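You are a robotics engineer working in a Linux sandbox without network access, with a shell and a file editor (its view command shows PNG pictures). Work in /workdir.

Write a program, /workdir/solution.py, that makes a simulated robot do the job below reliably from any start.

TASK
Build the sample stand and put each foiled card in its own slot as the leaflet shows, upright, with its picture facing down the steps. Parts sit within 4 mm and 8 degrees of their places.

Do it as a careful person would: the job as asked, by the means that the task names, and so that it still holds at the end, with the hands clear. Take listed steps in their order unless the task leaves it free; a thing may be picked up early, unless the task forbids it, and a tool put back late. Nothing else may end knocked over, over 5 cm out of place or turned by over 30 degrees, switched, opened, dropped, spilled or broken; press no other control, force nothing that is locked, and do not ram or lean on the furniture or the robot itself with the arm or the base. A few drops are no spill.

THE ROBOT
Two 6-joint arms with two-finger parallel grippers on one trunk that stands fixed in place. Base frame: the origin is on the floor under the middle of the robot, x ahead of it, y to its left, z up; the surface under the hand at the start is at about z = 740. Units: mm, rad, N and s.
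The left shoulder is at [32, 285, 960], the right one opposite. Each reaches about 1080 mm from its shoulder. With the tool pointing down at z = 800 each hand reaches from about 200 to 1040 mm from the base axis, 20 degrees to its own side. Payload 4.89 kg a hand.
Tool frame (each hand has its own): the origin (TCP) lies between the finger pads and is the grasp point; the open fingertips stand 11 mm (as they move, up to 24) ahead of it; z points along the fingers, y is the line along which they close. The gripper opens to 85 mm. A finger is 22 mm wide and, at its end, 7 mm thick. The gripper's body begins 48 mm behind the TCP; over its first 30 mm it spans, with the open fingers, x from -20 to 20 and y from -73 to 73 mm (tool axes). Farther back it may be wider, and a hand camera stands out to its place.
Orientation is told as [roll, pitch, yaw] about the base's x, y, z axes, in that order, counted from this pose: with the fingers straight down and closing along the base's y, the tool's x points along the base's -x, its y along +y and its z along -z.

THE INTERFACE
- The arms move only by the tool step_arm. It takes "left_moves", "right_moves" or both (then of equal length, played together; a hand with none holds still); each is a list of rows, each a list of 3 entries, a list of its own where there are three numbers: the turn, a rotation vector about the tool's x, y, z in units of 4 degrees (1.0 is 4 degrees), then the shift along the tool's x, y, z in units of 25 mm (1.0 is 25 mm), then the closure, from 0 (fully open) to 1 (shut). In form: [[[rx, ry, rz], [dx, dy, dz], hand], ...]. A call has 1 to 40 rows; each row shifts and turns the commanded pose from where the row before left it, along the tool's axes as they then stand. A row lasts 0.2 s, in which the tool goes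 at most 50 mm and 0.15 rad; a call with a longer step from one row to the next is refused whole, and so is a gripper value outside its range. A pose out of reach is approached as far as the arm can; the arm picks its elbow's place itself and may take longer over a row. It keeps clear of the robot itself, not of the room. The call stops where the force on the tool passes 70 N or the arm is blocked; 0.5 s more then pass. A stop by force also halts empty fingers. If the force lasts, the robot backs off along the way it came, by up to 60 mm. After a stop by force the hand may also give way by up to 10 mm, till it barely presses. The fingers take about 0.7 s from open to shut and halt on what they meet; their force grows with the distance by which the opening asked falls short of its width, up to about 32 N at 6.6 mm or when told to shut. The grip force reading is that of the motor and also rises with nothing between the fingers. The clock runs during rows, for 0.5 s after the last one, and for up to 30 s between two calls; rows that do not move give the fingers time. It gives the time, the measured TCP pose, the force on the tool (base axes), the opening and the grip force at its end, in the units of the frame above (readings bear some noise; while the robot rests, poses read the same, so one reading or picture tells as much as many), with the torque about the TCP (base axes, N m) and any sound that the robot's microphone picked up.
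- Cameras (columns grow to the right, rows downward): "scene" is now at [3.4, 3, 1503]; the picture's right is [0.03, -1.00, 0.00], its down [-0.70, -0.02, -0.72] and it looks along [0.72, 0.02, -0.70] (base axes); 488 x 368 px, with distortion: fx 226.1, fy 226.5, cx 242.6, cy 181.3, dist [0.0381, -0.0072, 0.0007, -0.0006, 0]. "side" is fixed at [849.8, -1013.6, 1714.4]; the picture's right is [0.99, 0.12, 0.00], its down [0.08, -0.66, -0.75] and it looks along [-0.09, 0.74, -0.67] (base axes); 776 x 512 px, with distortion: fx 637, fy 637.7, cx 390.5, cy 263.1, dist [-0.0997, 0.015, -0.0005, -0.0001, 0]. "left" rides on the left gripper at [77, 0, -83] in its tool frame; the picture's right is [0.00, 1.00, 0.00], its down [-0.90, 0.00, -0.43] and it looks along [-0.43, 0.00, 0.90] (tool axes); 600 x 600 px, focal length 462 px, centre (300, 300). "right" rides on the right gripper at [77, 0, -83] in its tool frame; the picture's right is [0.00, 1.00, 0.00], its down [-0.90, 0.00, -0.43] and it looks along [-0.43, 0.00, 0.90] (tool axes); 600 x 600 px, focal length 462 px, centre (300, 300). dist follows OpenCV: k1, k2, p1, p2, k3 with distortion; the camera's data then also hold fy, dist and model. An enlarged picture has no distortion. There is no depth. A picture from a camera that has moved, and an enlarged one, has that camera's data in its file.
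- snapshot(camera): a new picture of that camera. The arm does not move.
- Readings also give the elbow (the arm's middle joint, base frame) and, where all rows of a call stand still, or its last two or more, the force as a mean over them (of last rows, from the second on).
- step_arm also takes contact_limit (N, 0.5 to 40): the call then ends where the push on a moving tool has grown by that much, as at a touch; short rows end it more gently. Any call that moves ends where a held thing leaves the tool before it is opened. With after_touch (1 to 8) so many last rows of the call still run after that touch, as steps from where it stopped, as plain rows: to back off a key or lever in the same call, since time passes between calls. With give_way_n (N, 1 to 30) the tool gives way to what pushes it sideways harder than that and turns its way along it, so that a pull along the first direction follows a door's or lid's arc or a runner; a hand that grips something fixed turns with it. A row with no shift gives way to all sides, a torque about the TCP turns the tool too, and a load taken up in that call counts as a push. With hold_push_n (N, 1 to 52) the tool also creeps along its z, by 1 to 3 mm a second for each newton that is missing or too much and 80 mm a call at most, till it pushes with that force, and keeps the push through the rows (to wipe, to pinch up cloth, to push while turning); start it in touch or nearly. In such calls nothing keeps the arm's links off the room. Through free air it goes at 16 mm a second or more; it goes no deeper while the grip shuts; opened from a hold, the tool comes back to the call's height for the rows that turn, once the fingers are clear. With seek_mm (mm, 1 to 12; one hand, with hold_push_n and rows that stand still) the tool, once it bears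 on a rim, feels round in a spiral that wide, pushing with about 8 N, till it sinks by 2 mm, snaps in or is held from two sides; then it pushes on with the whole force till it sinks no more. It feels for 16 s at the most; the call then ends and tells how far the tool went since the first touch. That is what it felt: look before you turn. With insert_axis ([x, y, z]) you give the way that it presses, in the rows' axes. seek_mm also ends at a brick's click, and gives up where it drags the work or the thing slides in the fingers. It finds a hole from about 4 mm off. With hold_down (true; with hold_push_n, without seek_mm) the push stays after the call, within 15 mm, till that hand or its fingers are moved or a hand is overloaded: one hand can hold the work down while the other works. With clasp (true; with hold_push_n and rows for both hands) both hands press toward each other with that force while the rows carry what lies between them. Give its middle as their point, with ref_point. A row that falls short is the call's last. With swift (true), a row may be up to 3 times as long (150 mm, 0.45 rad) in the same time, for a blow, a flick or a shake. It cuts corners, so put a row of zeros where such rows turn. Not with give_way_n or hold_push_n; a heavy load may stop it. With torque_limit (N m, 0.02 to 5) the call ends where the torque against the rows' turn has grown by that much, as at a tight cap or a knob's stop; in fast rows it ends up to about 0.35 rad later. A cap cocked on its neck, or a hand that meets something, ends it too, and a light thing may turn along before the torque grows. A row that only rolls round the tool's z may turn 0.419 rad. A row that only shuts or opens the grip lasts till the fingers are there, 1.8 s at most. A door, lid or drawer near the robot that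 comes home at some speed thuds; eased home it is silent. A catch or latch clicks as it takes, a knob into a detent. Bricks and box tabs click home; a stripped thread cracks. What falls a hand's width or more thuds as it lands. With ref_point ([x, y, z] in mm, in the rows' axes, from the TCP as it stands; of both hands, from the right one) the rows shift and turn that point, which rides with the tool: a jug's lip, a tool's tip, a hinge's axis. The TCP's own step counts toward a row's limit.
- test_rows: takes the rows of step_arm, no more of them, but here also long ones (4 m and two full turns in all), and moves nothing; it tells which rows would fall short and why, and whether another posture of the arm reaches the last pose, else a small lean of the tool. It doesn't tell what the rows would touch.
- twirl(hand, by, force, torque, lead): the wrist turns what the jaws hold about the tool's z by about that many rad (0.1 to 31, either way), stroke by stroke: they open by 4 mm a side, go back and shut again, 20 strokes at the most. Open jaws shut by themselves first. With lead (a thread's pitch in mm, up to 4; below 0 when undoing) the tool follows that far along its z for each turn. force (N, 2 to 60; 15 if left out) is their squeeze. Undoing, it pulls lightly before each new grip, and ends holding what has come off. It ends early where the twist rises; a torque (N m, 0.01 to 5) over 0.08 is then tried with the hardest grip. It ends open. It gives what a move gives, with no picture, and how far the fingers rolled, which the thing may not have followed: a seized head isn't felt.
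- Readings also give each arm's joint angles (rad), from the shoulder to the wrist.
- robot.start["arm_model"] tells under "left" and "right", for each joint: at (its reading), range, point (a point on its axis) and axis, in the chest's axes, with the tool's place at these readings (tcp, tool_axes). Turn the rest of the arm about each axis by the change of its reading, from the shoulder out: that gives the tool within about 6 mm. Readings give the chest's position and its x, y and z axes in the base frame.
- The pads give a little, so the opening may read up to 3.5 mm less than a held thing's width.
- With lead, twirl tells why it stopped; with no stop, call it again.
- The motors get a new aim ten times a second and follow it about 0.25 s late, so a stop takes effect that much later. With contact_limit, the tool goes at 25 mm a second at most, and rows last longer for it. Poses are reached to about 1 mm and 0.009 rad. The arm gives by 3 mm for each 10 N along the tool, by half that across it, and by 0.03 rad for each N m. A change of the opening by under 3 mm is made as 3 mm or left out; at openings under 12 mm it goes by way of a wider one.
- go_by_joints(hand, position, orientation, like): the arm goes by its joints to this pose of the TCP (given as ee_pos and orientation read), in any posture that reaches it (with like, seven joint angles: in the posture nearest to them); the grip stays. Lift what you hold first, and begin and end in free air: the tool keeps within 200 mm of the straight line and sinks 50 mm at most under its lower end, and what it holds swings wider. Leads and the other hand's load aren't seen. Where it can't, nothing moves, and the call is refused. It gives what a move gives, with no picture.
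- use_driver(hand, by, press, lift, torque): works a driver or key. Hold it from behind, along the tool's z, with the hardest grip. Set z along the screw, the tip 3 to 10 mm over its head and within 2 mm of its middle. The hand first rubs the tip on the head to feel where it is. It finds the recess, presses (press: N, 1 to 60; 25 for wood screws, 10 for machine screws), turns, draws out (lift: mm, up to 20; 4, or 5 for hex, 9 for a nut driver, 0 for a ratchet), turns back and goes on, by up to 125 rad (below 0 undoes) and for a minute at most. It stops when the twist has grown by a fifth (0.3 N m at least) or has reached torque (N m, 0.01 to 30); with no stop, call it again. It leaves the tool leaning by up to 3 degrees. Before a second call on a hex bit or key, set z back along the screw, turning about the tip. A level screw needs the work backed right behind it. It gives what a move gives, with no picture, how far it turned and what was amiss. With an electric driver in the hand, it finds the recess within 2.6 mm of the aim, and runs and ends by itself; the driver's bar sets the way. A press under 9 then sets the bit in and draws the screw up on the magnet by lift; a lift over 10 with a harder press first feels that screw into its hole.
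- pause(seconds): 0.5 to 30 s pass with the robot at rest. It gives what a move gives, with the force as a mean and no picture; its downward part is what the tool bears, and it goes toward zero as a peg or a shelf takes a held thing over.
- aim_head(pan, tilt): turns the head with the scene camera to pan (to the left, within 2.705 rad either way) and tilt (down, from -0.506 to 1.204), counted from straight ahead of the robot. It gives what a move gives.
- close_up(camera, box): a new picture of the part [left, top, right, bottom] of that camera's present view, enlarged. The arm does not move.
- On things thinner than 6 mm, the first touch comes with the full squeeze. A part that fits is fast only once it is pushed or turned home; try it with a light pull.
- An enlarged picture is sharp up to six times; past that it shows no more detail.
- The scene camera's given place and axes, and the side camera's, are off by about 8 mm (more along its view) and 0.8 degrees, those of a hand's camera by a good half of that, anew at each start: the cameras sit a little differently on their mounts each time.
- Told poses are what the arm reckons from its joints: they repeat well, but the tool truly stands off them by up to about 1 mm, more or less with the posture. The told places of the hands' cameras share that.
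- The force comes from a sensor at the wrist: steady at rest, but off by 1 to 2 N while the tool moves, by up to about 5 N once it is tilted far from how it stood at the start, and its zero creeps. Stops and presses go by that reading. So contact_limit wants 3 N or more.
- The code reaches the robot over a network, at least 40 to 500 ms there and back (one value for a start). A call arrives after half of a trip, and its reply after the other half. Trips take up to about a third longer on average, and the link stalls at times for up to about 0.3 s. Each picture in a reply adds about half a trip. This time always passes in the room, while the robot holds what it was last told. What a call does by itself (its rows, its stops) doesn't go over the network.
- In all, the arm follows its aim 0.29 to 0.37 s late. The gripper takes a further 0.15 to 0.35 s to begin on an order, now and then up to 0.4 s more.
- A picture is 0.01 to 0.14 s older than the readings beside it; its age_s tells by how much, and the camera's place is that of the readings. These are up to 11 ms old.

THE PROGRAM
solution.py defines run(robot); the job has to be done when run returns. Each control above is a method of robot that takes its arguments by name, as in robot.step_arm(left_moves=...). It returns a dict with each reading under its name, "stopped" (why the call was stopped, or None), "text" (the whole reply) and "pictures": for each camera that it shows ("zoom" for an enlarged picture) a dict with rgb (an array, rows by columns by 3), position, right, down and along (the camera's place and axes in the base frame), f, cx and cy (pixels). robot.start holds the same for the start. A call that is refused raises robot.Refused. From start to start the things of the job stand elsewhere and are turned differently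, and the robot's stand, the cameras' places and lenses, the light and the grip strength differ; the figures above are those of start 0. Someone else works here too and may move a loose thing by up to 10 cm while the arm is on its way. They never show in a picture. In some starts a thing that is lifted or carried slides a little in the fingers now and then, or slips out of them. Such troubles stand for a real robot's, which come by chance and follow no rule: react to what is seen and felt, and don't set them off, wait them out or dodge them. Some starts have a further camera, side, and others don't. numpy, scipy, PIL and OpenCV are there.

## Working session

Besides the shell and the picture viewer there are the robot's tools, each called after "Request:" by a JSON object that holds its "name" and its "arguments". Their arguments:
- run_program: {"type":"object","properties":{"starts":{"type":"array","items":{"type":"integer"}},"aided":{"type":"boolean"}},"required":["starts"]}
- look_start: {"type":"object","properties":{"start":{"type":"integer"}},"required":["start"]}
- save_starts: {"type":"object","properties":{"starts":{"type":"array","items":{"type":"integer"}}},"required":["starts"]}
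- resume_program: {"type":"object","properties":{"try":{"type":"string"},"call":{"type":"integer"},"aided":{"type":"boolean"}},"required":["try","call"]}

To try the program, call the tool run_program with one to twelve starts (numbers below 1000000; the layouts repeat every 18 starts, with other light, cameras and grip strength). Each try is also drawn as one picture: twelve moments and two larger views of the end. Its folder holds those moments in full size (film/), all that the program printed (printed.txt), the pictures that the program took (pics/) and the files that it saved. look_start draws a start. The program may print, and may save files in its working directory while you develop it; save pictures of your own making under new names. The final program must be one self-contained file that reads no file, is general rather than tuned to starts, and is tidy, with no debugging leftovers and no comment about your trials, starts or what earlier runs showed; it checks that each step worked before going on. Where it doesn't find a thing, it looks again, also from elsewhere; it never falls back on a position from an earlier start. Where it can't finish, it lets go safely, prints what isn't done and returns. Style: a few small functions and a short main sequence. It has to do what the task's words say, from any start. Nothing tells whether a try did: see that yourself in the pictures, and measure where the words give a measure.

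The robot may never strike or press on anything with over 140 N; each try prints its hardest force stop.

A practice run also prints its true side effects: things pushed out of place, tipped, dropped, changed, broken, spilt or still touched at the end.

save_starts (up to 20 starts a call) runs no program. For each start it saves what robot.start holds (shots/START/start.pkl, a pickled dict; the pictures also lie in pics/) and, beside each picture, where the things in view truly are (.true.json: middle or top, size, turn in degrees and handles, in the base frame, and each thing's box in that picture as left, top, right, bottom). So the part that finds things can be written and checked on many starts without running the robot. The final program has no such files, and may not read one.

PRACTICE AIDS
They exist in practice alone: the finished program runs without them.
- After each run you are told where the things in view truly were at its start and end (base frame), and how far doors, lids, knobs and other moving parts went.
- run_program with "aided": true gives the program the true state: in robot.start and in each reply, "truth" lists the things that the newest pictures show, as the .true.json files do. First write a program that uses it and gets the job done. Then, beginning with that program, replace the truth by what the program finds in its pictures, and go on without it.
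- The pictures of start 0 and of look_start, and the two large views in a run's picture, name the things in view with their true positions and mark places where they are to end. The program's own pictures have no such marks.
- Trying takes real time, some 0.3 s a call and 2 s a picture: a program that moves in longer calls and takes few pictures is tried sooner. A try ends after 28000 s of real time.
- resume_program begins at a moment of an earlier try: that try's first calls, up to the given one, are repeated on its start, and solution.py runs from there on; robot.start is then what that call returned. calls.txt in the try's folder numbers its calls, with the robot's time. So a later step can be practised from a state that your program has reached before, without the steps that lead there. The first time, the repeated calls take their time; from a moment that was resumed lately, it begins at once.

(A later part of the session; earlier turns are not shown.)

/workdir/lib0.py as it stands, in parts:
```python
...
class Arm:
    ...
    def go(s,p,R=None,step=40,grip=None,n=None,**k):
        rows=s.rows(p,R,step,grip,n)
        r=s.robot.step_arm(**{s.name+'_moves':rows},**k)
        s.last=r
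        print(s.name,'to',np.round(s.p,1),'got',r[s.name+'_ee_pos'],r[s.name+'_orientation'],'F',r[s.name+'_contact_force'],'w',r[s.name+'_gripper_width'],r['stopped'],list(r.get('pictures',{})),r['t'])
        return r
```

View /workdir/pics/rights.png

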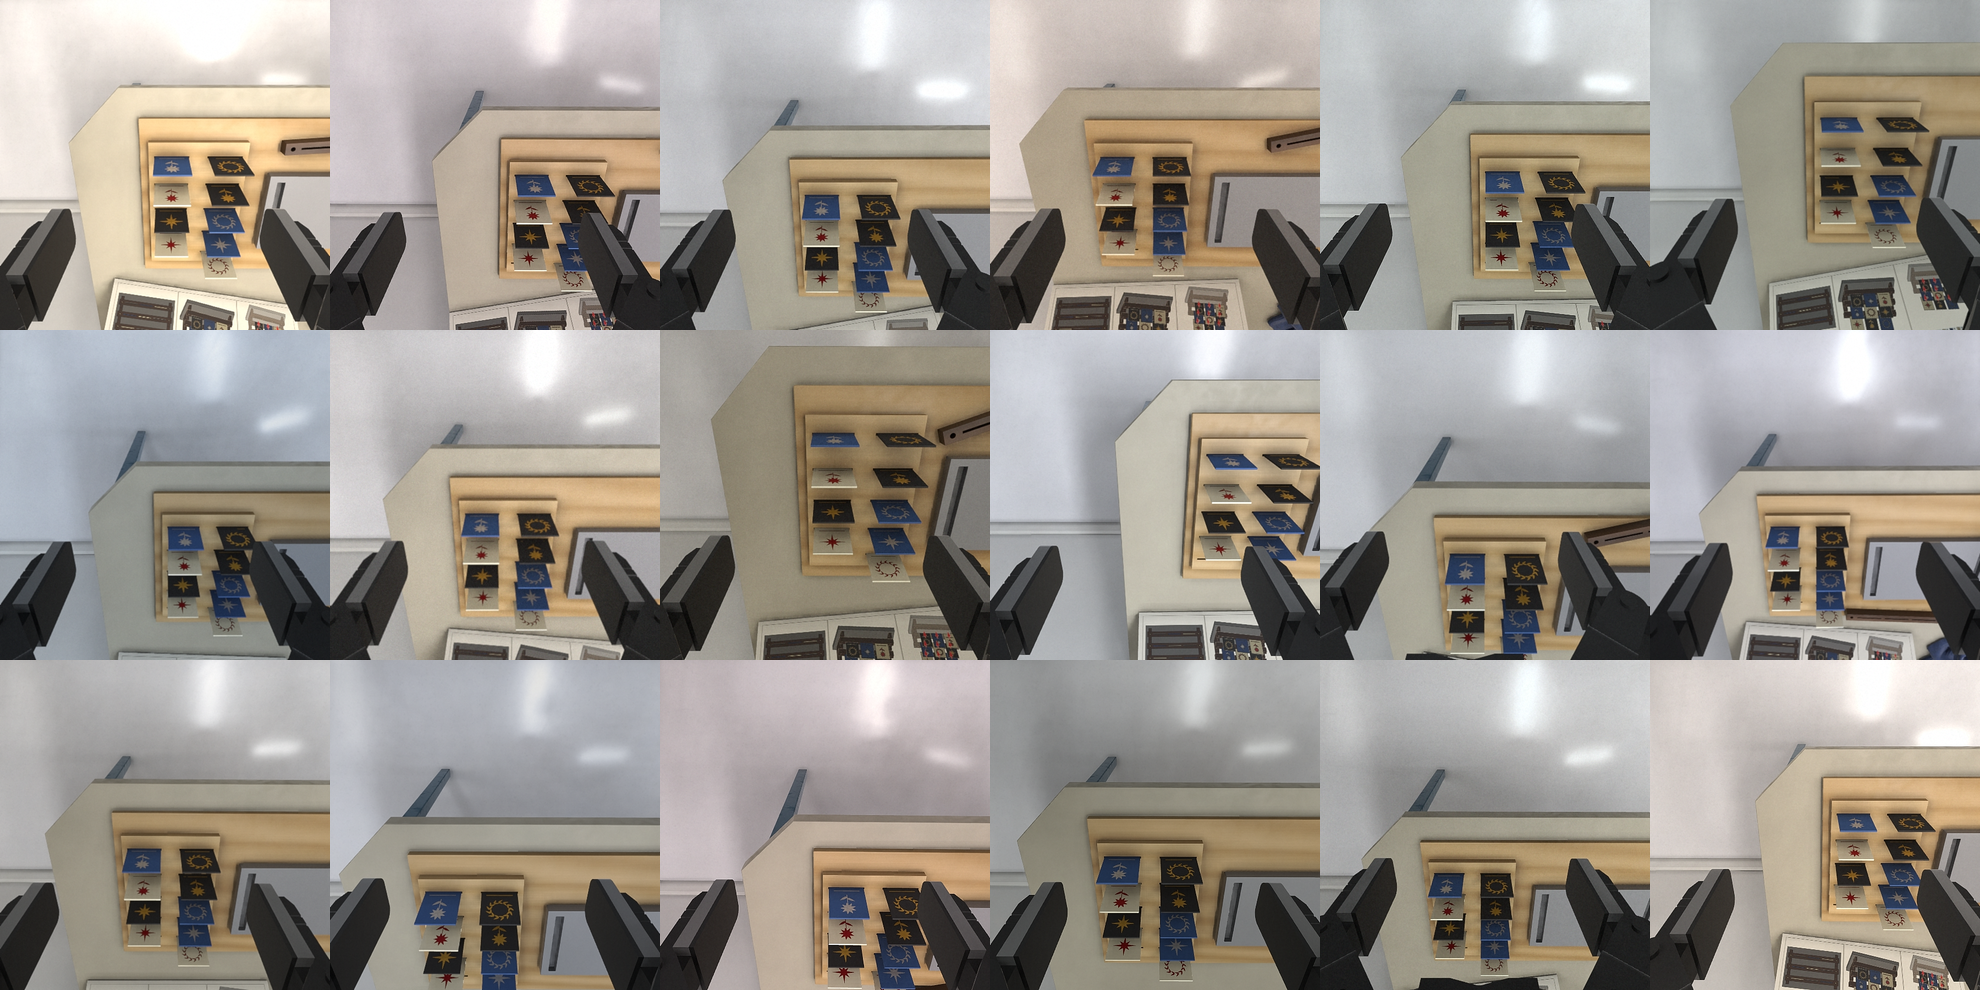

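View /workdir/pics/lefts.png

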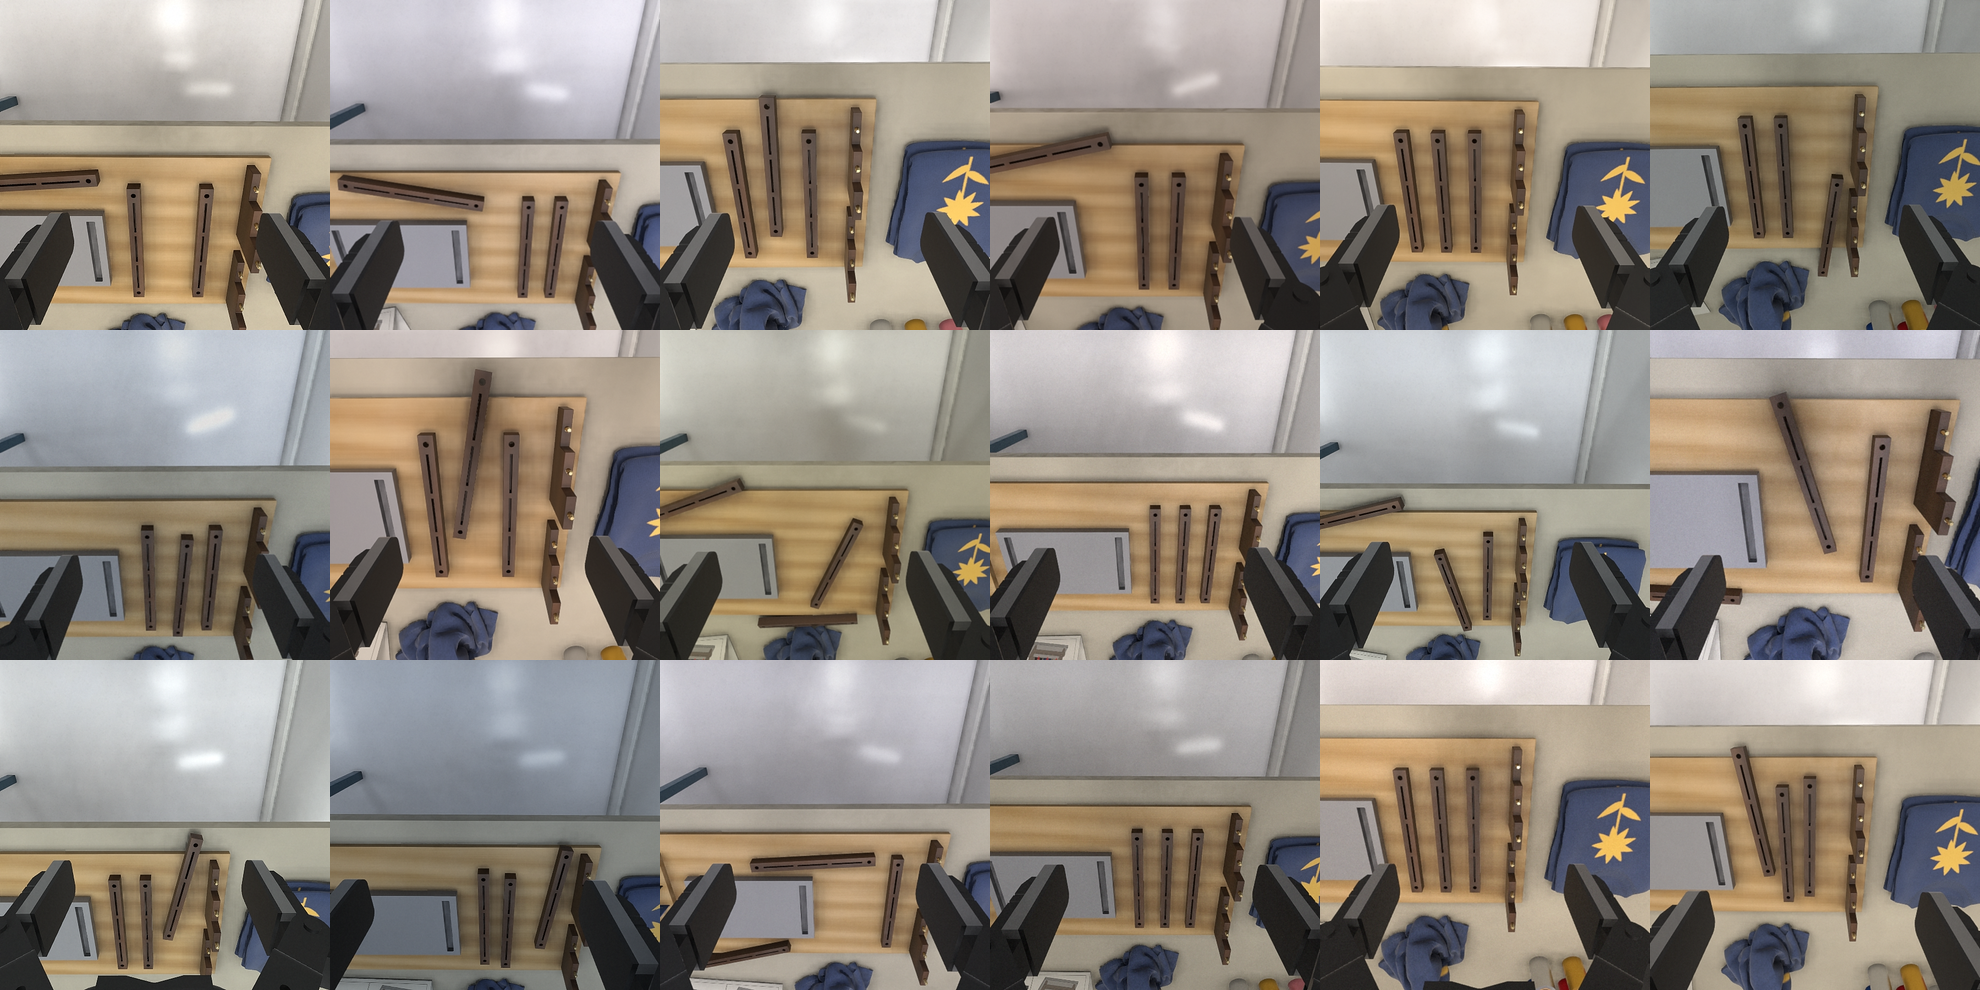

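```bash
cd /workdir; cat > kin.py <<'E'
import numpy as np, pickle
from scipy.spatial.transform import Rotation as Rot
from scipy.optimize import least_squares
R0=np.diag([-1.,1,-1])
def ori(yaw=0,pitch=0,roll=0):
    return Rot.from_euler('xyz',[roll,pitch,yaw],degrees=True).as_matrix()@R0
class Kin:
    def __init__(s,start,name):
        m=start['arm_model'][name]
        s.m=m; s.c=np.array(start['chest position']); s.idx=[0,1,3,4,5,6]
        s.at=np.array(m['at'])[s.idx]; s.pt=np.array(m['point'])[s.idx]+s.c; s.ax=np.array(m['axis'])[s.idx]
        s.ax/=np.linalg.norm(s.ax,axis=1)[:,None]
        s.rng=np.array(m['range'])[s.idx]; s.tcp=np.array(m['tcp'])+s.c; s.R=np.array(m['tool_axes']).T
    def fk(s,q,pts=False):
        R=np.eye(3);t=np.zeros(3);P=[]
        for i in range(6):
            P.append(R@s.pt[i]+t)
            Ri=Rot.from_rotvec(s.ax[i]*(q[i]-s.at[i])).as_matrix()
            t=R@(s.pt[i]-Ri@s.pt[i])+t; R=R@Ri
        if pts: return P
        return R@s.tcp+t,R@s.R
    def ik(s,p,R,q0=None):
        def f(q):
            a,b=s.fk(q); return np.r_[a-p,200*Rot.from_matrix(b@R.T).as_rotvec()]
        q0=s.at if q0 is None else q0
        lo=s.rng[:,0].copy();hi=s.rng[:,1].copy();lo[5]=-9;hi[5]=9
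        r=least_squares(f,q0,bounds=(lo,hi))
        return r.x,np.linalg.norm(r.fun)
if __name__=='__main__':
    st=pickle.load(open('shots/0/start.pkl','rb'))
    np.set_printoptions(precision=2,suppress=True,linewidth=160)
    L=Kin(st,'left');R=Kin(st,'right')
    print(R.ik(np.array([820.1,-229.5,1000.5]),ori(0,-25)))
    for k in (L,R):
        d=np.diff(np.vstack([k.pt,k.tcp]),axis=0);print(d,np.linalg.norm(d,axis=1))
    def lean(v,deg): # fingers lean toward horizontal direction v
        ax=np.cross([0,0,-1],v);return Rot.from_rotvec(ax/np.linalg.norm(ax)*np.radians(deg)).as_matrix()
    print('left cheek to right groove')
    for p in ([863,-200,800],[863,-200,850],[813,-200,850],[863,-150,850],[813,-150,850]):
        for a in (0,20,30,40,50):
            q,e=L.ik(np.array(p,float),lean([1,0,0],a)@ori(0));print(p,a,q,round(e,1))
    print('right cards')
    for p in ([907,23,900],[907,23,940],[857,123,940],[953,-247,860],[953,-247,940],[953,-297,860]):
        for a in (0,15,25,35,45):
            q,e=R.ik(np.array(p,float),lean([0,1,0],a)@ori(90));print(p,a,q,round(e,1))
E
python3 kin.py; python3 -c "
import pickle,numpy as np
from scipy.spatial.transform import Rotation as Rot
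np.set_printoptions(precision=3,suppress=True,linewidth=160)
for i in range(18):
    s=pickle.load(open(f'shots/{i}/start.pkl','rb'))
    for h in ('left','right'):
        p=s['pictures'][h]; R=Rot.from_euler('xyz',s[h+'_orientation']).as_matrix()@np.diag([-1.,1,-1])
        print(i,h,p['f'],p['cx'],p['rgb'].shape,R.T@(p['position']-s[h+'_ee_pos']),R.T@p['along'],R.T@p['right'],s[h+'_gripper_width'])
"
```

```text
(array([0.09, 0.54, 1.42, 2.39, 1.61, 0.08]), np.float64(6.206916304081755e-13))
[[ -28.1 -135.1    0. ]
 [ 101.9  112.6  418. ]
 [ 364.3  -75.7 -123.4]
 [ -25.9 -124.3    0. ]
 [  98.   -20.5  -99.9]
 [   0.     0.  -142.1]] [137.99 444.73 392.01 126.97 141.44 142.1 ]
[[  14.1  137.3    0. ]
 [  44.9 -136.3  420.9]
 [ 381.2  -39.2  -82.6]
 [  13.   126.3    0. ]
 [  99.4  -10.2 -100.1]
 [   0.     0.  -142. ]] [138.02 444.69 392.01 126.97 141.44 142.  ]
left cheek to right groove
[863, -200, 800] 0 [0.51 1.49 0.03 1.74 1.54 0.51] 58.9
[863, -200, 800] 20 [0.56 1.52 0.03 1.93 1.74 0.52] 20.2
[863, -200, 800] 30 [0.59 1.55 0.03 2.04 1.85 0.52] 3.6
[863, -200, 800] 40 [0.61 1.44 0.35 2.39 1.95 0.49] 0.0
[863, -200, 800] 50 [0.63 1.45 0.45 2.67 2.04 0.44] 0.0
[863, -200, 850] 0 [0.51 1.43 0.03 1.7  1.54 0.51] 61.9
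[863, -200, 850] 20 [0.56 1.46 0.03 1.88 1.74 0.52] 22.3
[863, -200, 850] 30 [0.59 1.49 0.03 1.99 1.85 0.52] 4.8
[863, -200, 850] 40 [0.61 1.38 0.36 2.33 1.95 0.49] 0.0
[863, -200, 850] 50 [0.63 1.37 0.49 2.62 2.04 0.44] 0.0
[813, -200, 850] 0 [0.54 1.42 0.03 1.59 1.55 0.54] 36.8
[813, -200, 850] 20 [0.6  1.36 0.22 1.87 1.76 0.57] 0.0
[813, -200, 850] 30 [0.62 1.24 0.55 2.22 1.87 0.56] 0.0
[813, -200, 850] 40 [0.65 1.21 0.7  2.5  1.97 0.53] 0.0
[813, -200, 850] 50 [0.67 1.23 0.77 2.75 2.07 0.47] 0.0
[863, -150, 850] 0 [0.47 1.42 0.03 1.62 1.55 0.47] 42.7
[863, -150, 850] 20 [0.52 1.45 0.03 1.79 1.74 0.5 ] 0.7
[863, -150, 850] 30 [0.54 1.26 0.51 2.22 1.83 0.48] 0.0
[863, -150, 850] 40 [0.57 1.22 0.68 2.52 1.92 0.45] 0.0
[863, -150, 850] 50 [0.59 1.24 0.76 2.78 2.01 0.4 ] 0.0
[813, -150, 850] 0 [0.5  1.4  0.03 1.51 1.56 0.5 ] 17.5
[813, -150, 850] 20 [0.55 1.16 0.61 2.08 1.75 0.52] 0.0
[813, -150, 850] 30 [0.58 1.11 0.8  2.36 1.85 0.51] 0.0
[813, -150, 850] 40 [0.6  1.11 0.92 2.63 1.94 0.48] 0.0
[813, -150, 850] 50 [0.62 1.14 0.98 2.88 2.03 0.43] 0.0
right cards
[907, 23, 900] 0 [ 0.33  1.35  0.03  1.5   1.55 -1.24] 30.0
[907, 23, 900] 15 [ 0.27  1.36  0.03  1.51  1.31 -1.28] 11.7
[907, 23, 900] 25 [ 0.24  1.37  0.03  1.52  1.15 -1.31] 0.3
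[907, 23, 900] 35 [ 0.2   1.22  0.4   1.76  0.97 -1.33] 0.0
[907, 23, 900] 45 [ 0.16  1.19  0.55  1.89  0.8  -1.35] 0.0
[907, 23, 940] 0 [ 0.33  1.31  0.03  1.48  1.55 -1.24] 35.6
[907, 23, 940] 15 [ 0.27  1.31  0.03  1.49  1.31 -1.27] 17.1
[907, 23, 940] 25 [ 0.23  1.33  0.03  1.49  1.14 -1.3 ] 5.3
[907, 23, 940] 35 [ 0.2   1.22  0.3   1.66  0.97 -1.33] 0.0
[907, 23, 940] 45 [ 0.16  1.16  0.49  1.81  0.8  -1.35] 0.0
[857, 123, 940] 0 [ 0.45  1.31  0.03  1.5   1.55 -1.12] 40.7
[857, 123, 940] 15 [ 0.39  1.32  0.03  1.53  1.32 -1.15] 18.2
[857, 123, 940] 25 [ 0.36  1.33  0.03  1.54  1.16 -1.17] 3.8
[857, 123, 940] 35 [ 0.32  1.19  0.39  1.79  0.99 -1.19] 0.0
[857, 123, 940] 45 [ 0.28  1.13  0.58  1.99  0.82 -1.18] 0.0
[953, -247, 860] 0 [ 0.04  1.29  0.21  1.51  1.57 -1.53] 0.0
[953, -247, 860] 15 [-0.03  1.21  0.39  1.6   1.31 -1.6 ] 0.0
[953, -247, 860] 25 [-0.07  1.19  0.46  1.62  1.14 -1.65] 0.0
[953, -247, 860] 35 [-0.11  1.19  0.51  1.62  0.96 -1.71] 0.0
[953, -247, 860] 45 [-0.15  1.21  0.53  1.59  0.8  -1.78] 0.0
[953, -247, 940] 0 [ 0.04  1.28  0.03  1.35  1.57 -1.53] 8.0
[953, -247, 940] 15 [-0.03  1.29  0.03  1.32  1.31 -1.6 ] 1.0
[953, -247, 940] 25 [-0.07  1.21  0.23  1.41  1.14 -1.65] 0.0
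[953, -247, 940] 35 [-0.11  1.18  0.33  1.43  0.96 -1.71] 0.0
[953, -247, 940] 45 [-0.15  1.17  0.39  1.42  0.8  -1.78] 0.0
[953, -297, 860] 0 [-0.01  1.22  0.36  1.58  1.57 -1.58] 0.0
[953, -297, 860] 15 [-0.08  1.19  0.45  1.61  1.31 -1.66] 0.0
[953, -297, 860] 25 [-0.13  1.18  0.48  1.6   1.14 -1.71] 0.0
[953, -297, 860] 35 [-0.17  1.19  0.5   1.58  0.97 -1.78] 0.0
[953, -297, 860] 45 [-0.2   1.22  0.5   1.52  0.81 -1.86] 0.0
0 left 461.5 300.0 (600, 600, 3) [ 76.899   0.454 -83.3  ] [-0.431 -0.001  0.902] [0.001 1.    0.001] 85.2
0 right 461.5 300.0 (600, 600, 3) [ 76.9  -1.  -83.8] [-0.43  -0.     0.903] [0.    1.    0.001] 85.2
1 left 461.5 300.0 (600, 600, 3) [ 76.883  -0.277 -83.123] [-0.431  0.001  0.902] [-0.     1.    -0.002] 85.2
1 right 461.5 300.0 (600, 600, 3) [ 75.6   0.1 -84. ] [-0.432  0.001  0.902] [ 0.     1.    -0.001] 85.2
2 left 461.5 300.0 (600, 600, 3) [ 76.9   0.3 -83. ] [-0.429 -0.001  0.903] [-0.001  1.     0.   ] 85.0
2 right 461.5 300.0 (600, 600, 3) [ 76.368  -0.7   -83.947] [-0.431 -0.001  0.903] [-0.001  1.     0.   ] 85.0
3 left 461.5 300.0 (600, 600, 3) [ 77.101   0.246 -83.1  ] [-0.429  0.001  0.903] [ 0.001  1.    -0.   ] 85.2
3 right 461.5 300.0 (600, 600, 3) [ 76.598  -1.253 -84.   ] [-0.429  0.001  0.903] [ 0.001  1.    -0.   ] 85.2
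4 left 461.5 300.0 (600, 600, 3) [ 77.033  -0.309 -83.254] [-0.43   0.001  0.903] [ 0.002  1.    -0.001] 85.1
4 right 461.5 300.0 (600, 600, 3) [ 75.7   0.8 -83.9] [-0.429  0.     0.903] [ 0.  1. -0.] 85.1
5 left 461.5 300.0 (600, 600, 3) [ 76.6  -0.4 -83.1] [-0.43   0.001  0.903] [-0.     1.    -0.001] 85.2
5 right 461.5 300.0 (600, 600, 3) [ 77.132   1.332 -83.857] [-0.429  0.001  0.903] [-0.     1.    -0.001] 85.2
6 left 461.5 300.0 (600, 600, 3) [ 76.6   0.  -82.9] [-0.43  -0.001  0.903] [0.    1.    0.001] 85.1
6 right 461.5 300.0 (600, 600, 3) [ 76.4   0.6 -83.7] [-0.431  0.001  0.902] [ 0.     1.    -0.001] 85.1
7 left 461.5 300.0 (600, 600, 3) [ 76.9  -0.2 -83.2] [-0.43  -0.     0.903] [0.    1.    0.001] 85.3
7 right 461.5 300.0 (600, 600, 3) [ 76.      0.148 -83.7  ] [-0.429  0.001  0.903] [ 0.001  1.    -0.   ] 85.3
8 left 461.5 300.0 (600, 600, 3) [ 76.9   0.1 -83. ] [-0.431 -0.001  0.902] [-0.001  1.     0.001] 85.3
8 right 461.5 300.0 (600, 600, 3) [ 76.3  -1.  -83.8] [-0.43   0.     0.903] [-0.001  1.    -0.   ] 85.3
9 left 461.5 300.0 (600, 600, 3) [ 76.4   0.1 -83. ] [-0.43   0.     0.903] [-0.001  1.    -0.001] 85.3
9 right 461.5 300.0 (600, 600, 3) [ 77.001   0.613 -83.599] [-0.429 -0.     0.903] [-0.  1. -0.] 85.3
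10 left 461.5 300.0 (600, 600, 3) [ 76.6  -0.1 -83.2] [-0.43  -0.001  0.903] [0.    1.    0.001] 85.1
10 right 461.5 300.0 (600, 600, 3) [ 77.2   1.1 -83.9] [-0.43  -0.     0.903] [0.001 1.    0.001] 85.1
11 left 461.5 300.0 (600, 600, 3) [ 77.1   0.1 -82.9] [-0.43  -0.     0.903] [-0.  1.  0.] 85.3
11 right 461.5 300.0 (600, 600, 3) [ 75.599  -0.519 -83.899] [-0.429  0.002  0.903] [ 0.001  1.    -0.001] 85.3
12 left 461.5 300.0 (600, 600, 3) [ 77.3   0.4 -83.4] [-0.43  -0.003  0.903] [-0.001  1.     0.003] 85.2
12 right 461.5 300.0 (600, 600, 3) [ 77.3    -1.133 -83.702] [-0.43  -0.003  0.903] [-0.001  1.     0.003] 85.2
13 left 461.5 300.0 (600, 600, 3) [ 77.     -0.046 -83.2  ] [-0.43  -0.001  0.903] [-0.001  1.     0.001] 85.1
13 right 461.5 300.0 (600, 600, 3) [ 76.3   0.1 -83.7] [-0.431 -0.001  0.902] [-0.001  1.     0.001] 85.1
14 left 461.5 300.0 (600, 600, 3) [ 76.834  -0.146 -83.354] [-0.429  0.002  0.903] [-0.001  1.    -0.002] 85.2
14 right 461.5 300.0 (600, 600, 3) [ 76.1   1.  -83.9] [-0.429  0.002  0.903] [-0.001  1.    -0.002] 85.2
15 left 461.5 300.0 (600, 600, 3) [ 77.   -0.4 -83.3] [-0.43  -0.001  0.903] [-0.002  1.     0.001] 85.2
15 right 461.5 300.0 (600, 600, 3) [ 76.1   0.5 -83.6] [-0.43  -0.001  0.903] [-0.001  1.     0.001] 85.2
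16 left 461.5 300.0 (600, 600, 3) [ 76.2  -0.1 -82.6] [-0.431  0.002  0.902] [ 0.     1.    -0.002] 85.2
16 right 461.5 300.0 (600, 600, 3) [ 77.2   1.  -83.9] [-0.431  0.001  0.902] [ 0.     1.    -0.001] 85.2
17 left 461.5 300.0 (600, 600, 3) [ 76.733  -0.1   -83.454] [-0.43  -0.     0.903] [0. 1. 0.] 85.2
17 right 461.5 300.0 (600, 600, 3) [ 77.2     1.132 -83.802] [-0.431 -0.     0.903] [-0.  1. -0.] 85.2
```

```bash
cd /workdir; cat lib0.py > solution.py; cat >> solution.py <<'E'
import pickle
def lean(v,deg):
    ax=np.cross([0,0,-1],v);return Rot.from_rotvec(ax/np.linalg.norm(ax)*np.radians(deg)).as_matrix()
LOG=[]
def shot(robot,A,box=None,cam=None):
    cam=cam or A.name
    r=robot.snapshot(camera=cam) if box is None else robot.close_up(camera=cam,box=box)
    p=list(r['pictures'].values())[0]
    LOG.append(dict(pic=p,cam=cam,box=box,read={k:v for k,v in A.last.items() if k not in('pictures','truth')}))
    print('shot',len(LOG)-1,cam,box,list(r.keys()))
def run(robot):
    L=Arm(robot,'left');Rr=Arm(robot,'right')
    L.go([600,400,1050])
    Rr.go([780,-60,950],ori(0,0));shot(robot,Rr)
    Rr.go([813,-20,930],ori(-90,0));shot(robot,Rr)
    Rr.go([813,-90,930],ori(90,0));shot(robot,Rr)
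    Rr.go([813,-45,930],lean([0,1,0],30)@ori(-90,0));shot(robot,Rr)
    Rr.go([813,-120,850],lean([0,1,0],30)@ori(-90,0));shot(robot,Rr)
    Rr.go([800,-150,850],ori(0,0));shot(robot,Rr);shot(robot,Rr,[225,100,375,250]);shot(robot,Rr,[225,300,375,450])
    Rr.go([800,-150,900],ori(0,0))
    Rr.go([720,-290,900],ori(90,0));shot(robot,Rr)
    Rr.go([720,-290,900],ori(90,0),grip=.75,n=6);shot(robot,Rr)
    Rr.go([720,-290,900],ori(90,0),grip=1,n=6);shot(robot,Rr)
    Rr.go([600,-200,950],ori(0,0),grip=0);shot(robot,Rr)
    shot(robot,Rr,[180,60,420,300],'side')
    Rr.go([600,-400,1000],ori(0,0),grip=0)
    L.go([780,185,930],ori(0,0));shot(robot,L)
    L.go([740,240,830],ori(0,0));shot(robot,L);shot(robot,L,[225,100,375,250])
    L.go([740,240,900],ori(0,0))
    L.go([720,250,880],lean([0,1,0],10)@ori(90,0));shot(robot,L)
    L.go([720,230,860],lean([0,1,0],25)@ori(90,0));shot(robot,L)
    L.go([720,230,920],ori(0,0))
    L.go([720,305,900],ori(0,0));shot(robot,L)
    L.go([720,305,930],ori(-90,0));shot(robot,L)
    L.go([780,60,930],ori(0,0));shot(robot,L)
    L.go([780,0,930],ori(-90,0));shot(robot,L)
    L.go([780,0,930],lean([0,-1,0],30)@ori(90,0));shot(robot,L)
    pickle.dump(LOG,open('log.pkl','wb'))
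E
```

```text
(no output)
```

Request:
{"name": "run_program", "arguments": {"starts": [0]}}

```text
start 0: the program ran to its end; ended at 74 s after 47 calls; force stops 0; side effects: none; picture: runs/003_start0/film.png
truly, at the start (base frame, mm): stepped cheek middle [720.0, 305.0, 798.0], turned -90.0 degrees; stepped cheek middle [886.0, 305.0, 798.0], turned -90.0 degrees; card rail middle [803.0, 240.0, 761.0], turned 0.0 degrees; flower sample middle [753.0, -333.0, 789.0], turned -90.0 degrees; star sample middle [853.0, -247.0, 789.0], turned -90.0 degrees; wreath sample middle [703.0, -247.0, 789.0], turned -90.0 degrees; card rail middle [680.0, -39.0, 761.0], turned -86.0 degrees; star sample middle [803.0, -333.0, 789.0], turned -90.0 degrees; wreath sample middle [903.0, -247.0, 789.0], turned -90.0 degrees; flower sample middle [703.0, -333.0, 789.0], turned -90.0 degrees; card rail middle [803.0, 130.0, 761.0], turned 0.0 degrees; wreath sample middle [803.0, -247.0, 789.0], turned -90.0 degrees; flower sample middle [753.0, -247.0, 789.0], turned -90.0 degrees; star sample middle [853.0, -333.0, 789.0], turned -90.0 degrees; stand plinth middle [813.0, -45.0, 761.0], turned -90.0 degrees; work board middle [803.0, -25.0, 752.0], turned -90.0 degrees
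truly, at the end (base frame, mm): stepped cheek middle [720.0, 305.0, 798.0], turned -90.0 degrees; stepped cheek middle [886.0, 305.0, 798.0], turned -90.0 degrees; card rail middle [803.0, 240.0, 761.0], turned 0.0 degrees; flower sample middle [753.0, -333.0, 789.0], turned -90.0 degrees; star sample middle [853.0, -247.0, 789.0], turned -90.0 degrees; wreath sample middle [703.0, -247.0, 789.0], turned -90.0 degrees; card rail middle [680.0, -39.0, 761.0], turned -86.0 degrees; star sample middle [803.0, -333.0, 789.0], turned -90.0 degrees; wreath sample middle [903.0, -247.0, 789.0], turned -90.0 degrees; flower sample middle [703.0, -333.0, 789.0], turned -90.0 degrees; card rail middle [803.0, 130.0, 761.0], turned 0.0 degrees; wreath sample middle [803.0, -247.0, 789.0], turned -90.0 degrees; flower sample middle [753.0, -247.0, 789.0], turned -90.0 degrees; star sample middle [853.0, -333.0, 789.0], turned -90.0 degrees; stand plinth middle [813.0, -45.0, 761.0], turned -90.0 degrees; work board middle [803.0, -25.0, 752.0], turned -90.0 degrees
opped', 'text', 'taken', 'pictures']
right to [ 720. -290.  900.] got [720.4, -289.0, 898.7] [0.003, 0.0, 1.573] F [-0.1, -0.1, -0.2] w 0.0 None [] 36.0
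shot 10 right None ['stopped', 'text', 'taken', 'pictures']
right to [ 600. -200.  950.] got [600.8, -199.5, 949.9] [-0.002, -0.003, 0.0] F [0.4, 0.3, 0.2] w 85.2 None [] 39.5
shot 11 right None ['stopped', 'text', 'taken', 'pictures']
shot 12 side [180, 60, 420, 300] ['stopped', 'text', '2.10 times; it has an f, cx and cy of its own', 'pictures']
right to [ 600. -400. 1000.] got [600.0, -399.3, 999.5] [0.002, -0.004, 0.003] F [0.3, 0.6, -0.1] w 85.2 None [] 42.0
left to [780. 185. 930.] got [780.3, 184.9, 930.8] [0.0, 0.0, 0.002] F [0.1, 0.6, 0.2] w 85.2 None [] 44.6
shot 13 left None ['stopped', 'text', 'taken', 'pictures']
left to [740. 240. 830.] got [740.4, 240.4, 830.1] [-0.002, -0.001, 0.002] F [0.4, -0.1, 1.2] w 85.2 None [] 46.4
shot 14 left None ['stopped', 'text', 'taken', 'pictures']
shot 15 left [225, 100, 375, 250] ['stopped', 'text', '4.00 times; it has an f, cx and cy of its own', 'pictures']
left to [740. 240. 900.] got [740.2, 240.2, 900.3] [0.0, -0.001, 0.002] F [0.9, -0.3, -0.3] w 85.2 None [] 48.2
left to [720. 250. 880.] got [720.3, 250.3, 880.1] [-0.001, -0.174, 1.574] F [0.1, -0.3, 0.5] w 85.2 None [] 51.4
shot 16 left None ['stopped', 'text', 'taken', 'pictures']
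left to [720. 230. 860.] got [720.6, 230.4, 860.4] [0.0, -0.433, 1.574] F [-0.5, 0.3, 1.9] w 85.2 None [] 52.9
shot 17 left None ['stopped', 'text', 'taken', 'pictures']
left to [720. 230. 920.] got [721.3, 230.4, 919.8] [0.0, -0.002, -0.001] F [1.0, 0.1, 0.2] w 85.2 None [] 56.3
left to [720. 305. 900.] got [720.6, 305.1, 901.0] [-0.002, -0.002, -0.001] F [0.3, -0.1, 0.3] w 85.2 None [] 57.6
shot 18 left None ['stopped', 'text', 'taken', 'pictures']
left to [720. 305. 930.] got [720.8, 305.2, 930.2] [0.002, -0.002, -1.573] F [0.5, -0.3, -0.2] w 85.2 None [] 61.1
shot 19 left None ['stopped', 'text', 'taken', 'pictures']
left to [780.  60. 930.] got [780.7, 60.6, 930.1] [-0.003, 0.002, 0.005] F [-0.1, 0.6, -0.1] w 85.2 None [] 64.6
shot 20 left None ['stopped', 'text', 'taken', 'pictures']
left to [780.   0. 930.] got [780.6, 0.7, 930.6] [-0.003, 0.002, -1.567] F [0.5, 0.4, 0.8] w 85.2 None [] 68.1
shot 21 left None ['stopped', 'text', 'taken', 'pictures']
left to [780.   0. 930.] got [780.8, 0.6, 930.3] [0.004, 0.527, 1.578] F [0.6, 0.3, -1.5] w 85.2 None [] 73.7
shot 22 left None ['stopped', 'text', 'taken', 'pictures']
```

```bash
cd /workdir; ls runs/003_start0; cat > mont.py <<'E'
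import sys,pickle,numpy as np,cv2
def montage(ims,out,cols=3,size=600,labels=None):
    rows=(len(ims)+cols-1)//cols
    W=np.zeros((rows*size,cols*size,3),np.uint8)
    for i,im in enumerate(ims):
        s=size/max(im.shape[:2]); im=cv2.resize(np.ascontiguousarray(im),None,fx=s,fy=s,interpolation=cv2.INTER_AREA if s<1 else cv2.INTER_CUBIC)
        im=im[:size,:size].copy()
        if labels is not None: cv2.putText(im,str(labels[i]),(5,22),0,0.7,(255,0,255),2)
        W[(i//cols)*size:(i//cols)*size+im.shape[0],(i%cols)*size:(i%cols)*size+im.shape[1]]=im
    cv2.imwrite(out,W[...,::-1])
if __name__=='__main__':
    L=pickle.load(open(sys.argv[1],'rb'));ids=list(map(int,sys.argv[2:]))
    montage([L[i]['pic']['rgb'] for i in ids],'pics/m.png',labels=ids)
E
python3 mont.py runs/003_start0/log.pkl 1 3 4 5 6 7 9 10 12; python3 -c "
import pickle,numpy as np
from scipy.spatial.transform import Rotation as Rot
np.set_printoptions(precision=3,suppress=True,linewidth=160)
for l in pickle.load(open('runs/003_start0/log.pkl','rb')):
    h=l['cam'];s=l['read'];p=l['pic']
    if h=='side':continue
    R=Rot.from_euler('xyz',s[h+'_orientation']).as_matrix()@np.diag([-1.,1,-1])
    print(h,s[h+'_ee_pos'],p['f'],p['cx'],p['cy'],R.T@(p['position']-s[h+'_ee_pos']),R.T@p['along'],R.T@p['right'],s[h+'_gripper_width'],p['age_s'])
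"
```

```text
calls.txt
film
film.png
log.pkl
pics
printed.txt
solution.py
right [779.6, -59.1, 950.3] 461.5 300.0 300.0 [ 77.268  -1.667 -83.742] [-0.432  0.001  0.902] [ 0.     1.    -0.001] 85.2 0.033
right [812.9, -19.5, 929.1] 461.5 300.0 300.0 [ 75.932  -0.448 -83.951] [-0.431  0.     0.902] [0.002 1.    0.001] 85.2 0.034
right [813.6, -89.9, 929.9] 461.5 300.0 300.0 [ 77.948   0.852 -83.931] [-0.43  -0.001  0.903] [-0.002  1.     0.001] 85.2 0.024
right [813.3, -44.3, 929.1] 461.5 300.0 300.0 [ 76.11   -0.692 -85.141] [-0.431  0.001  0.902] [ 0.002  1.    -0.   ] 85.2 0.031
right [813.0, -119.3, 849.4] 461.5 300.0 300.0 [ 76.402  -0.277 -84.022] [-0.431 -0.     0.902] [0.001 1.    0.001] 85.2 0.045
right [800.5, -149.6, 849.8] 461.5 300.0 300.0 [ 77.474  -1.046 -83.647] [-0.431 -0.002  0.902] [-0.001  1.     0.001] 85.2 0.033
right [800.5, -149.6, 849.8] 1845.9 300.0 800.0 [ 77.473  -0.846 -83.547] [-0.431 -0.002  0.903] [-0.001  1.     0.002] 85.2 0.042
right [800.5, -149.6, 849.8] 1845.9 300.0 0.0 [ 77.473  -0.846 -83.547] [-0.43  -0.002  0.903] [-0.002  1.     0.002] 85.2 0.037
right [720.3, -289.2, 898.8] 461.5 300.0 300.0 [ 78.117   0.202 -83.878] [-0.43   0.001  0.903] [ 0.001  1.    -0.   ] 85.2 0.017
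right [720.4, -289.0, 898.7] 461.5 300.0 300.0 [ 78.2     0.224 -83.9  ] [-0.43   0.001  0.903] [ 0.001  1.    -0.001] 20.9 0.019
right [720.4, -289.0, 898.7] 461.5 300.0 300.0 [ 78.2     0.224 -83.9  ] [-0.43   0.001  0.903] [ 0.001  1.    -0.001] 0.0 0.02
right [600.8, -199.5, 949.9] 461.5 300.0 300.0 [ 77.649  -1.568 -83.83 ] [-0.431  0.001  0.902] [ 0.002  1.    -0.001] 85.2 0.044
left [780.3, 184.9, 930.8] 461.5 300.0 300.0 [ 76.9     0.254 -83.2  ] [-0.431 -0.     0.902] [0.001 1.    0.001] 85.2 0.028
left [740.4, 240.4, 830.1] 461.5 300.0 300.0 [ 76.915   0.387 -83.678] [-0.43   0.001  0.903] [ 0.001  1.    -0.001] 85.2 0.035
left [740.4, 240.4, 830.1] 1845.9 300.0 800.0 [ 76.816   0.286 -83.678] [-0.43   0.001  0.903] [ 0.001  1.    -0.001] 85.2 0.014
left [720.3, 250.3, 880.1] 461.5 300.0 300.0 [ 76.567   0.305 -83.111] [-0.431 -0.     0.902] [0. 1. 0.] 85.2 0.021
left [720.6, 230.4, 860.4] 461.5 300.0 300.0 [ 76.764   0.334 -82.746] [-0.43  -0.     0.903] [0.001 1.    0.001] 85.2 0.042
left [720.6, 305.1, 901.0] 461.5 300.0 300.0 [ 76.934   0.256 -83.255] [-0.431  0.001  0.902] [ 0.     1.    -0.001] 85.2 0.022
left [720.8, 305.2, 930.2] 461.5 300.0 300.0 [ 76.933  -0.303 -83.255] [-0.431  0.001  0.902] [0.003 1.    0.   ] 85.2 0.014
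left [780.7, 60.6, 930.1] 461.5 300.0 300.0 [ 76.865   0.333 -83.348] [-0.431 -0.001  0.902] [0.001 1.    0.002] 85.2 0.045
left [780.6, 0.7, 930.6] 461.5 300.0 300.0 [ 77.268  -0.457 -83.145] [-0.431  0.002  0.902] [ 0.003  1.    -0.001] 85.2 0.033
left [780.8, 0.6, 930.3] 461.5 300.0 300.0 [ 76.701   0.309 -83.098] [-0.43  -0.002  0.903] [-0.002  1.     0.002] 85.2 0.036
```

View /workdir/pics/m.png

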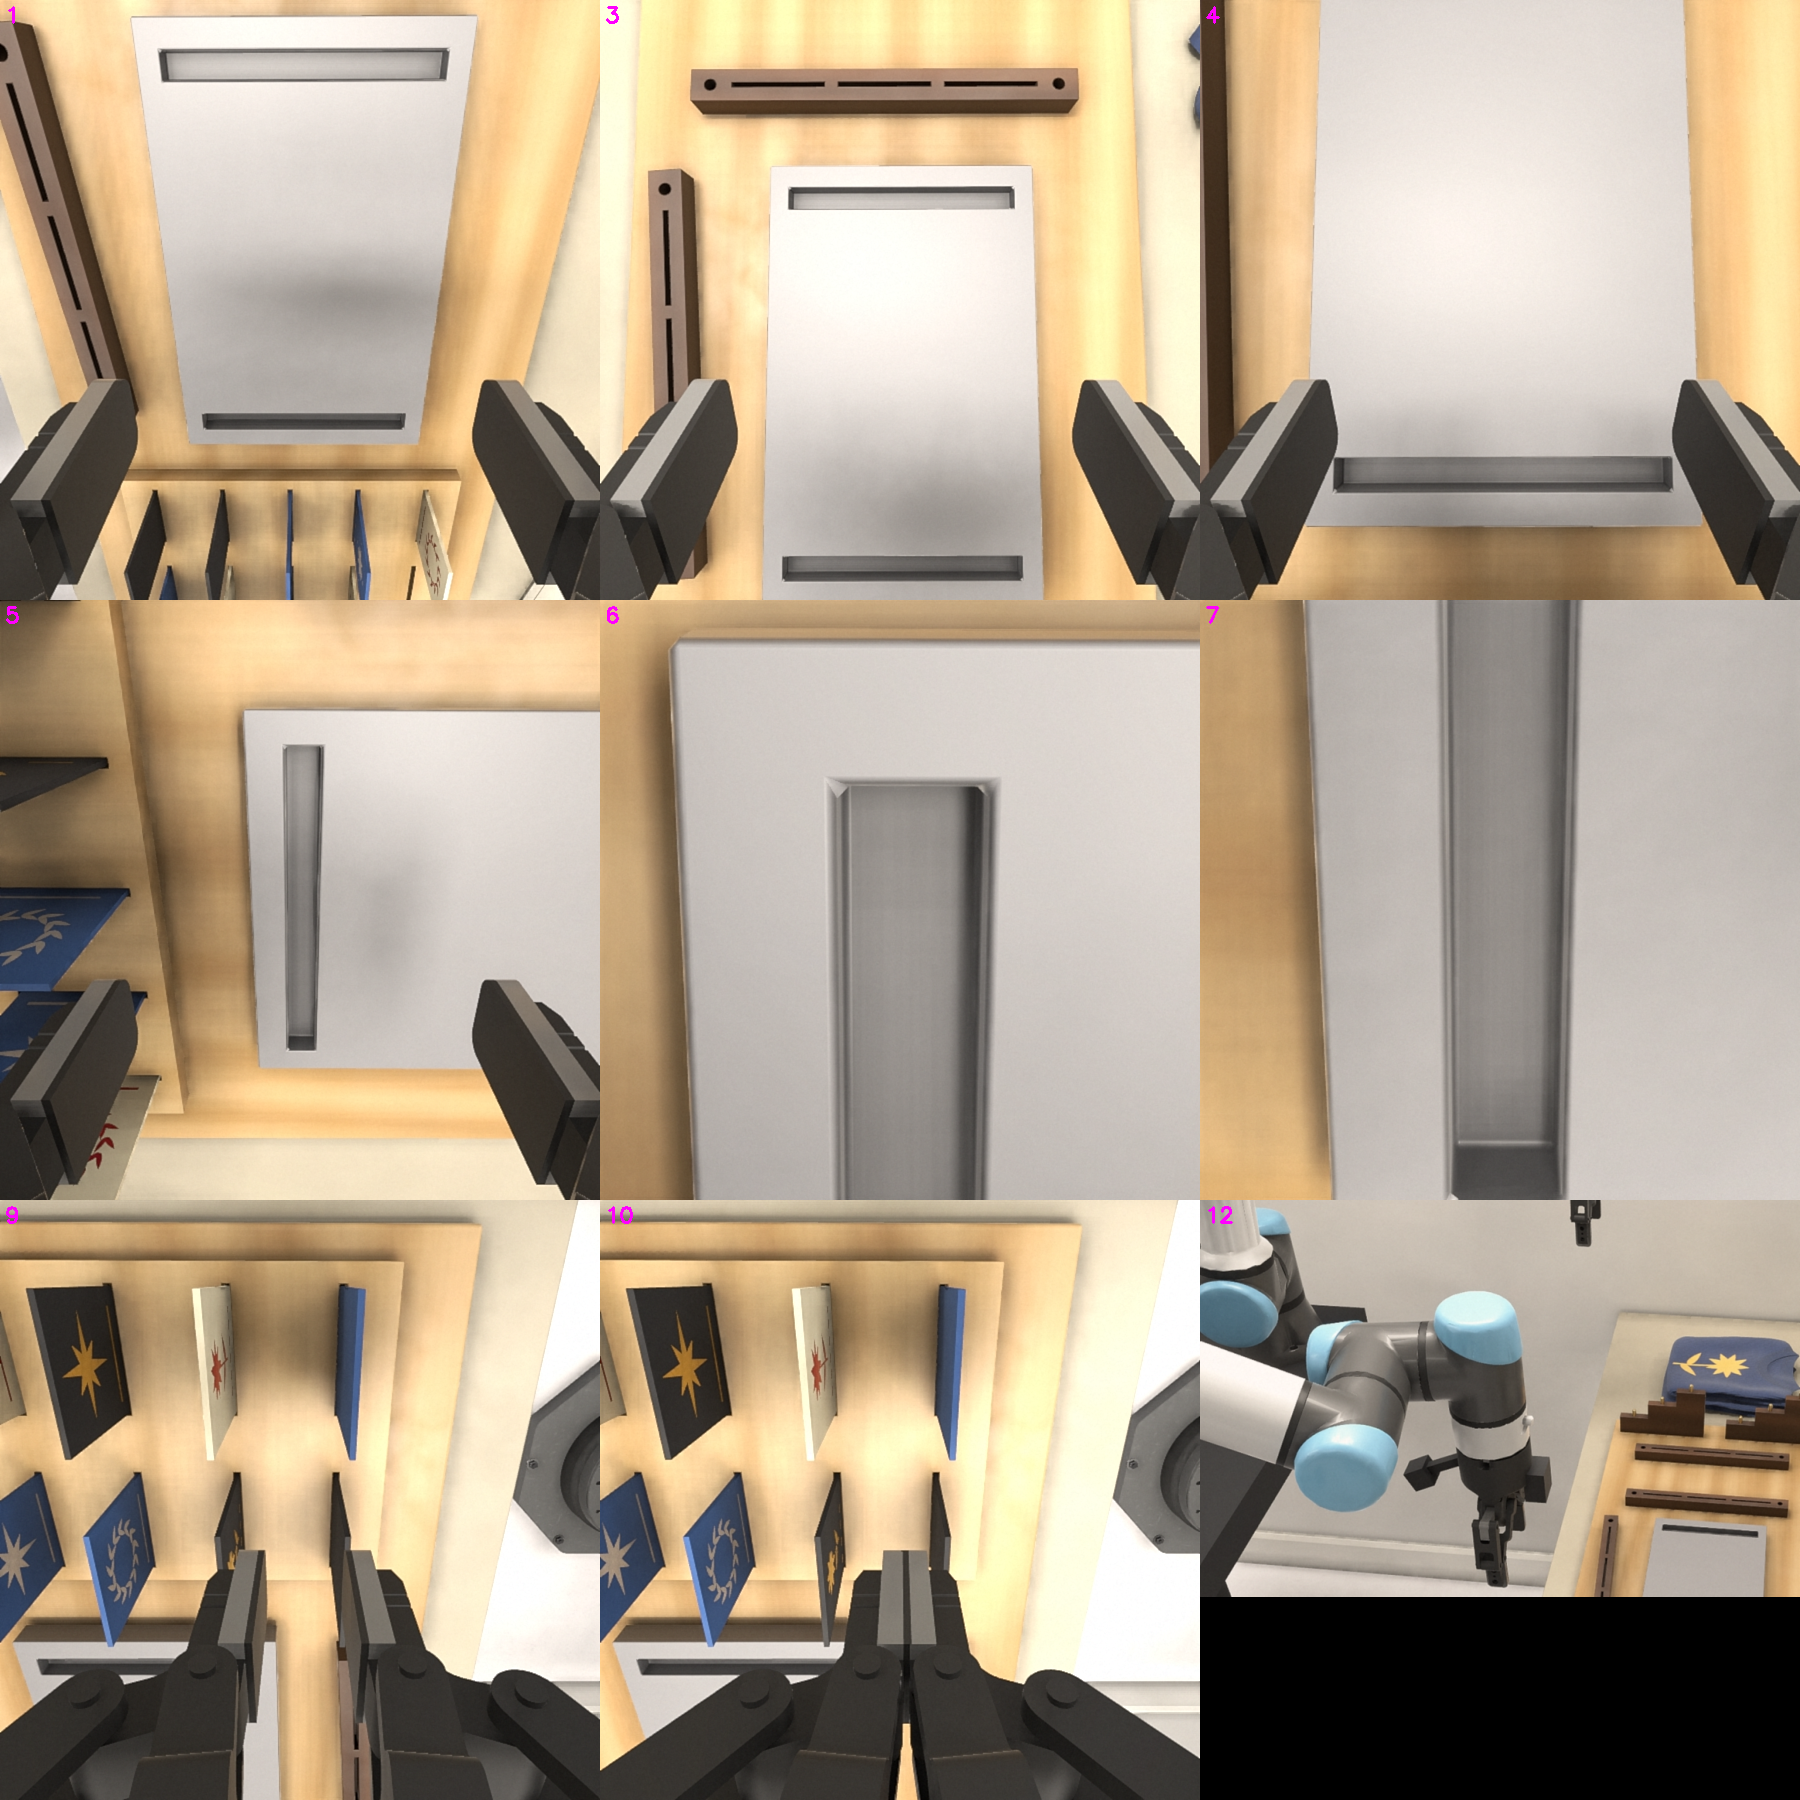

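```bash
cd /workdir; python3 mont.py runs/003_start0/log.pkl 14 15 16 17 18 19
```

```text
(no output)
```

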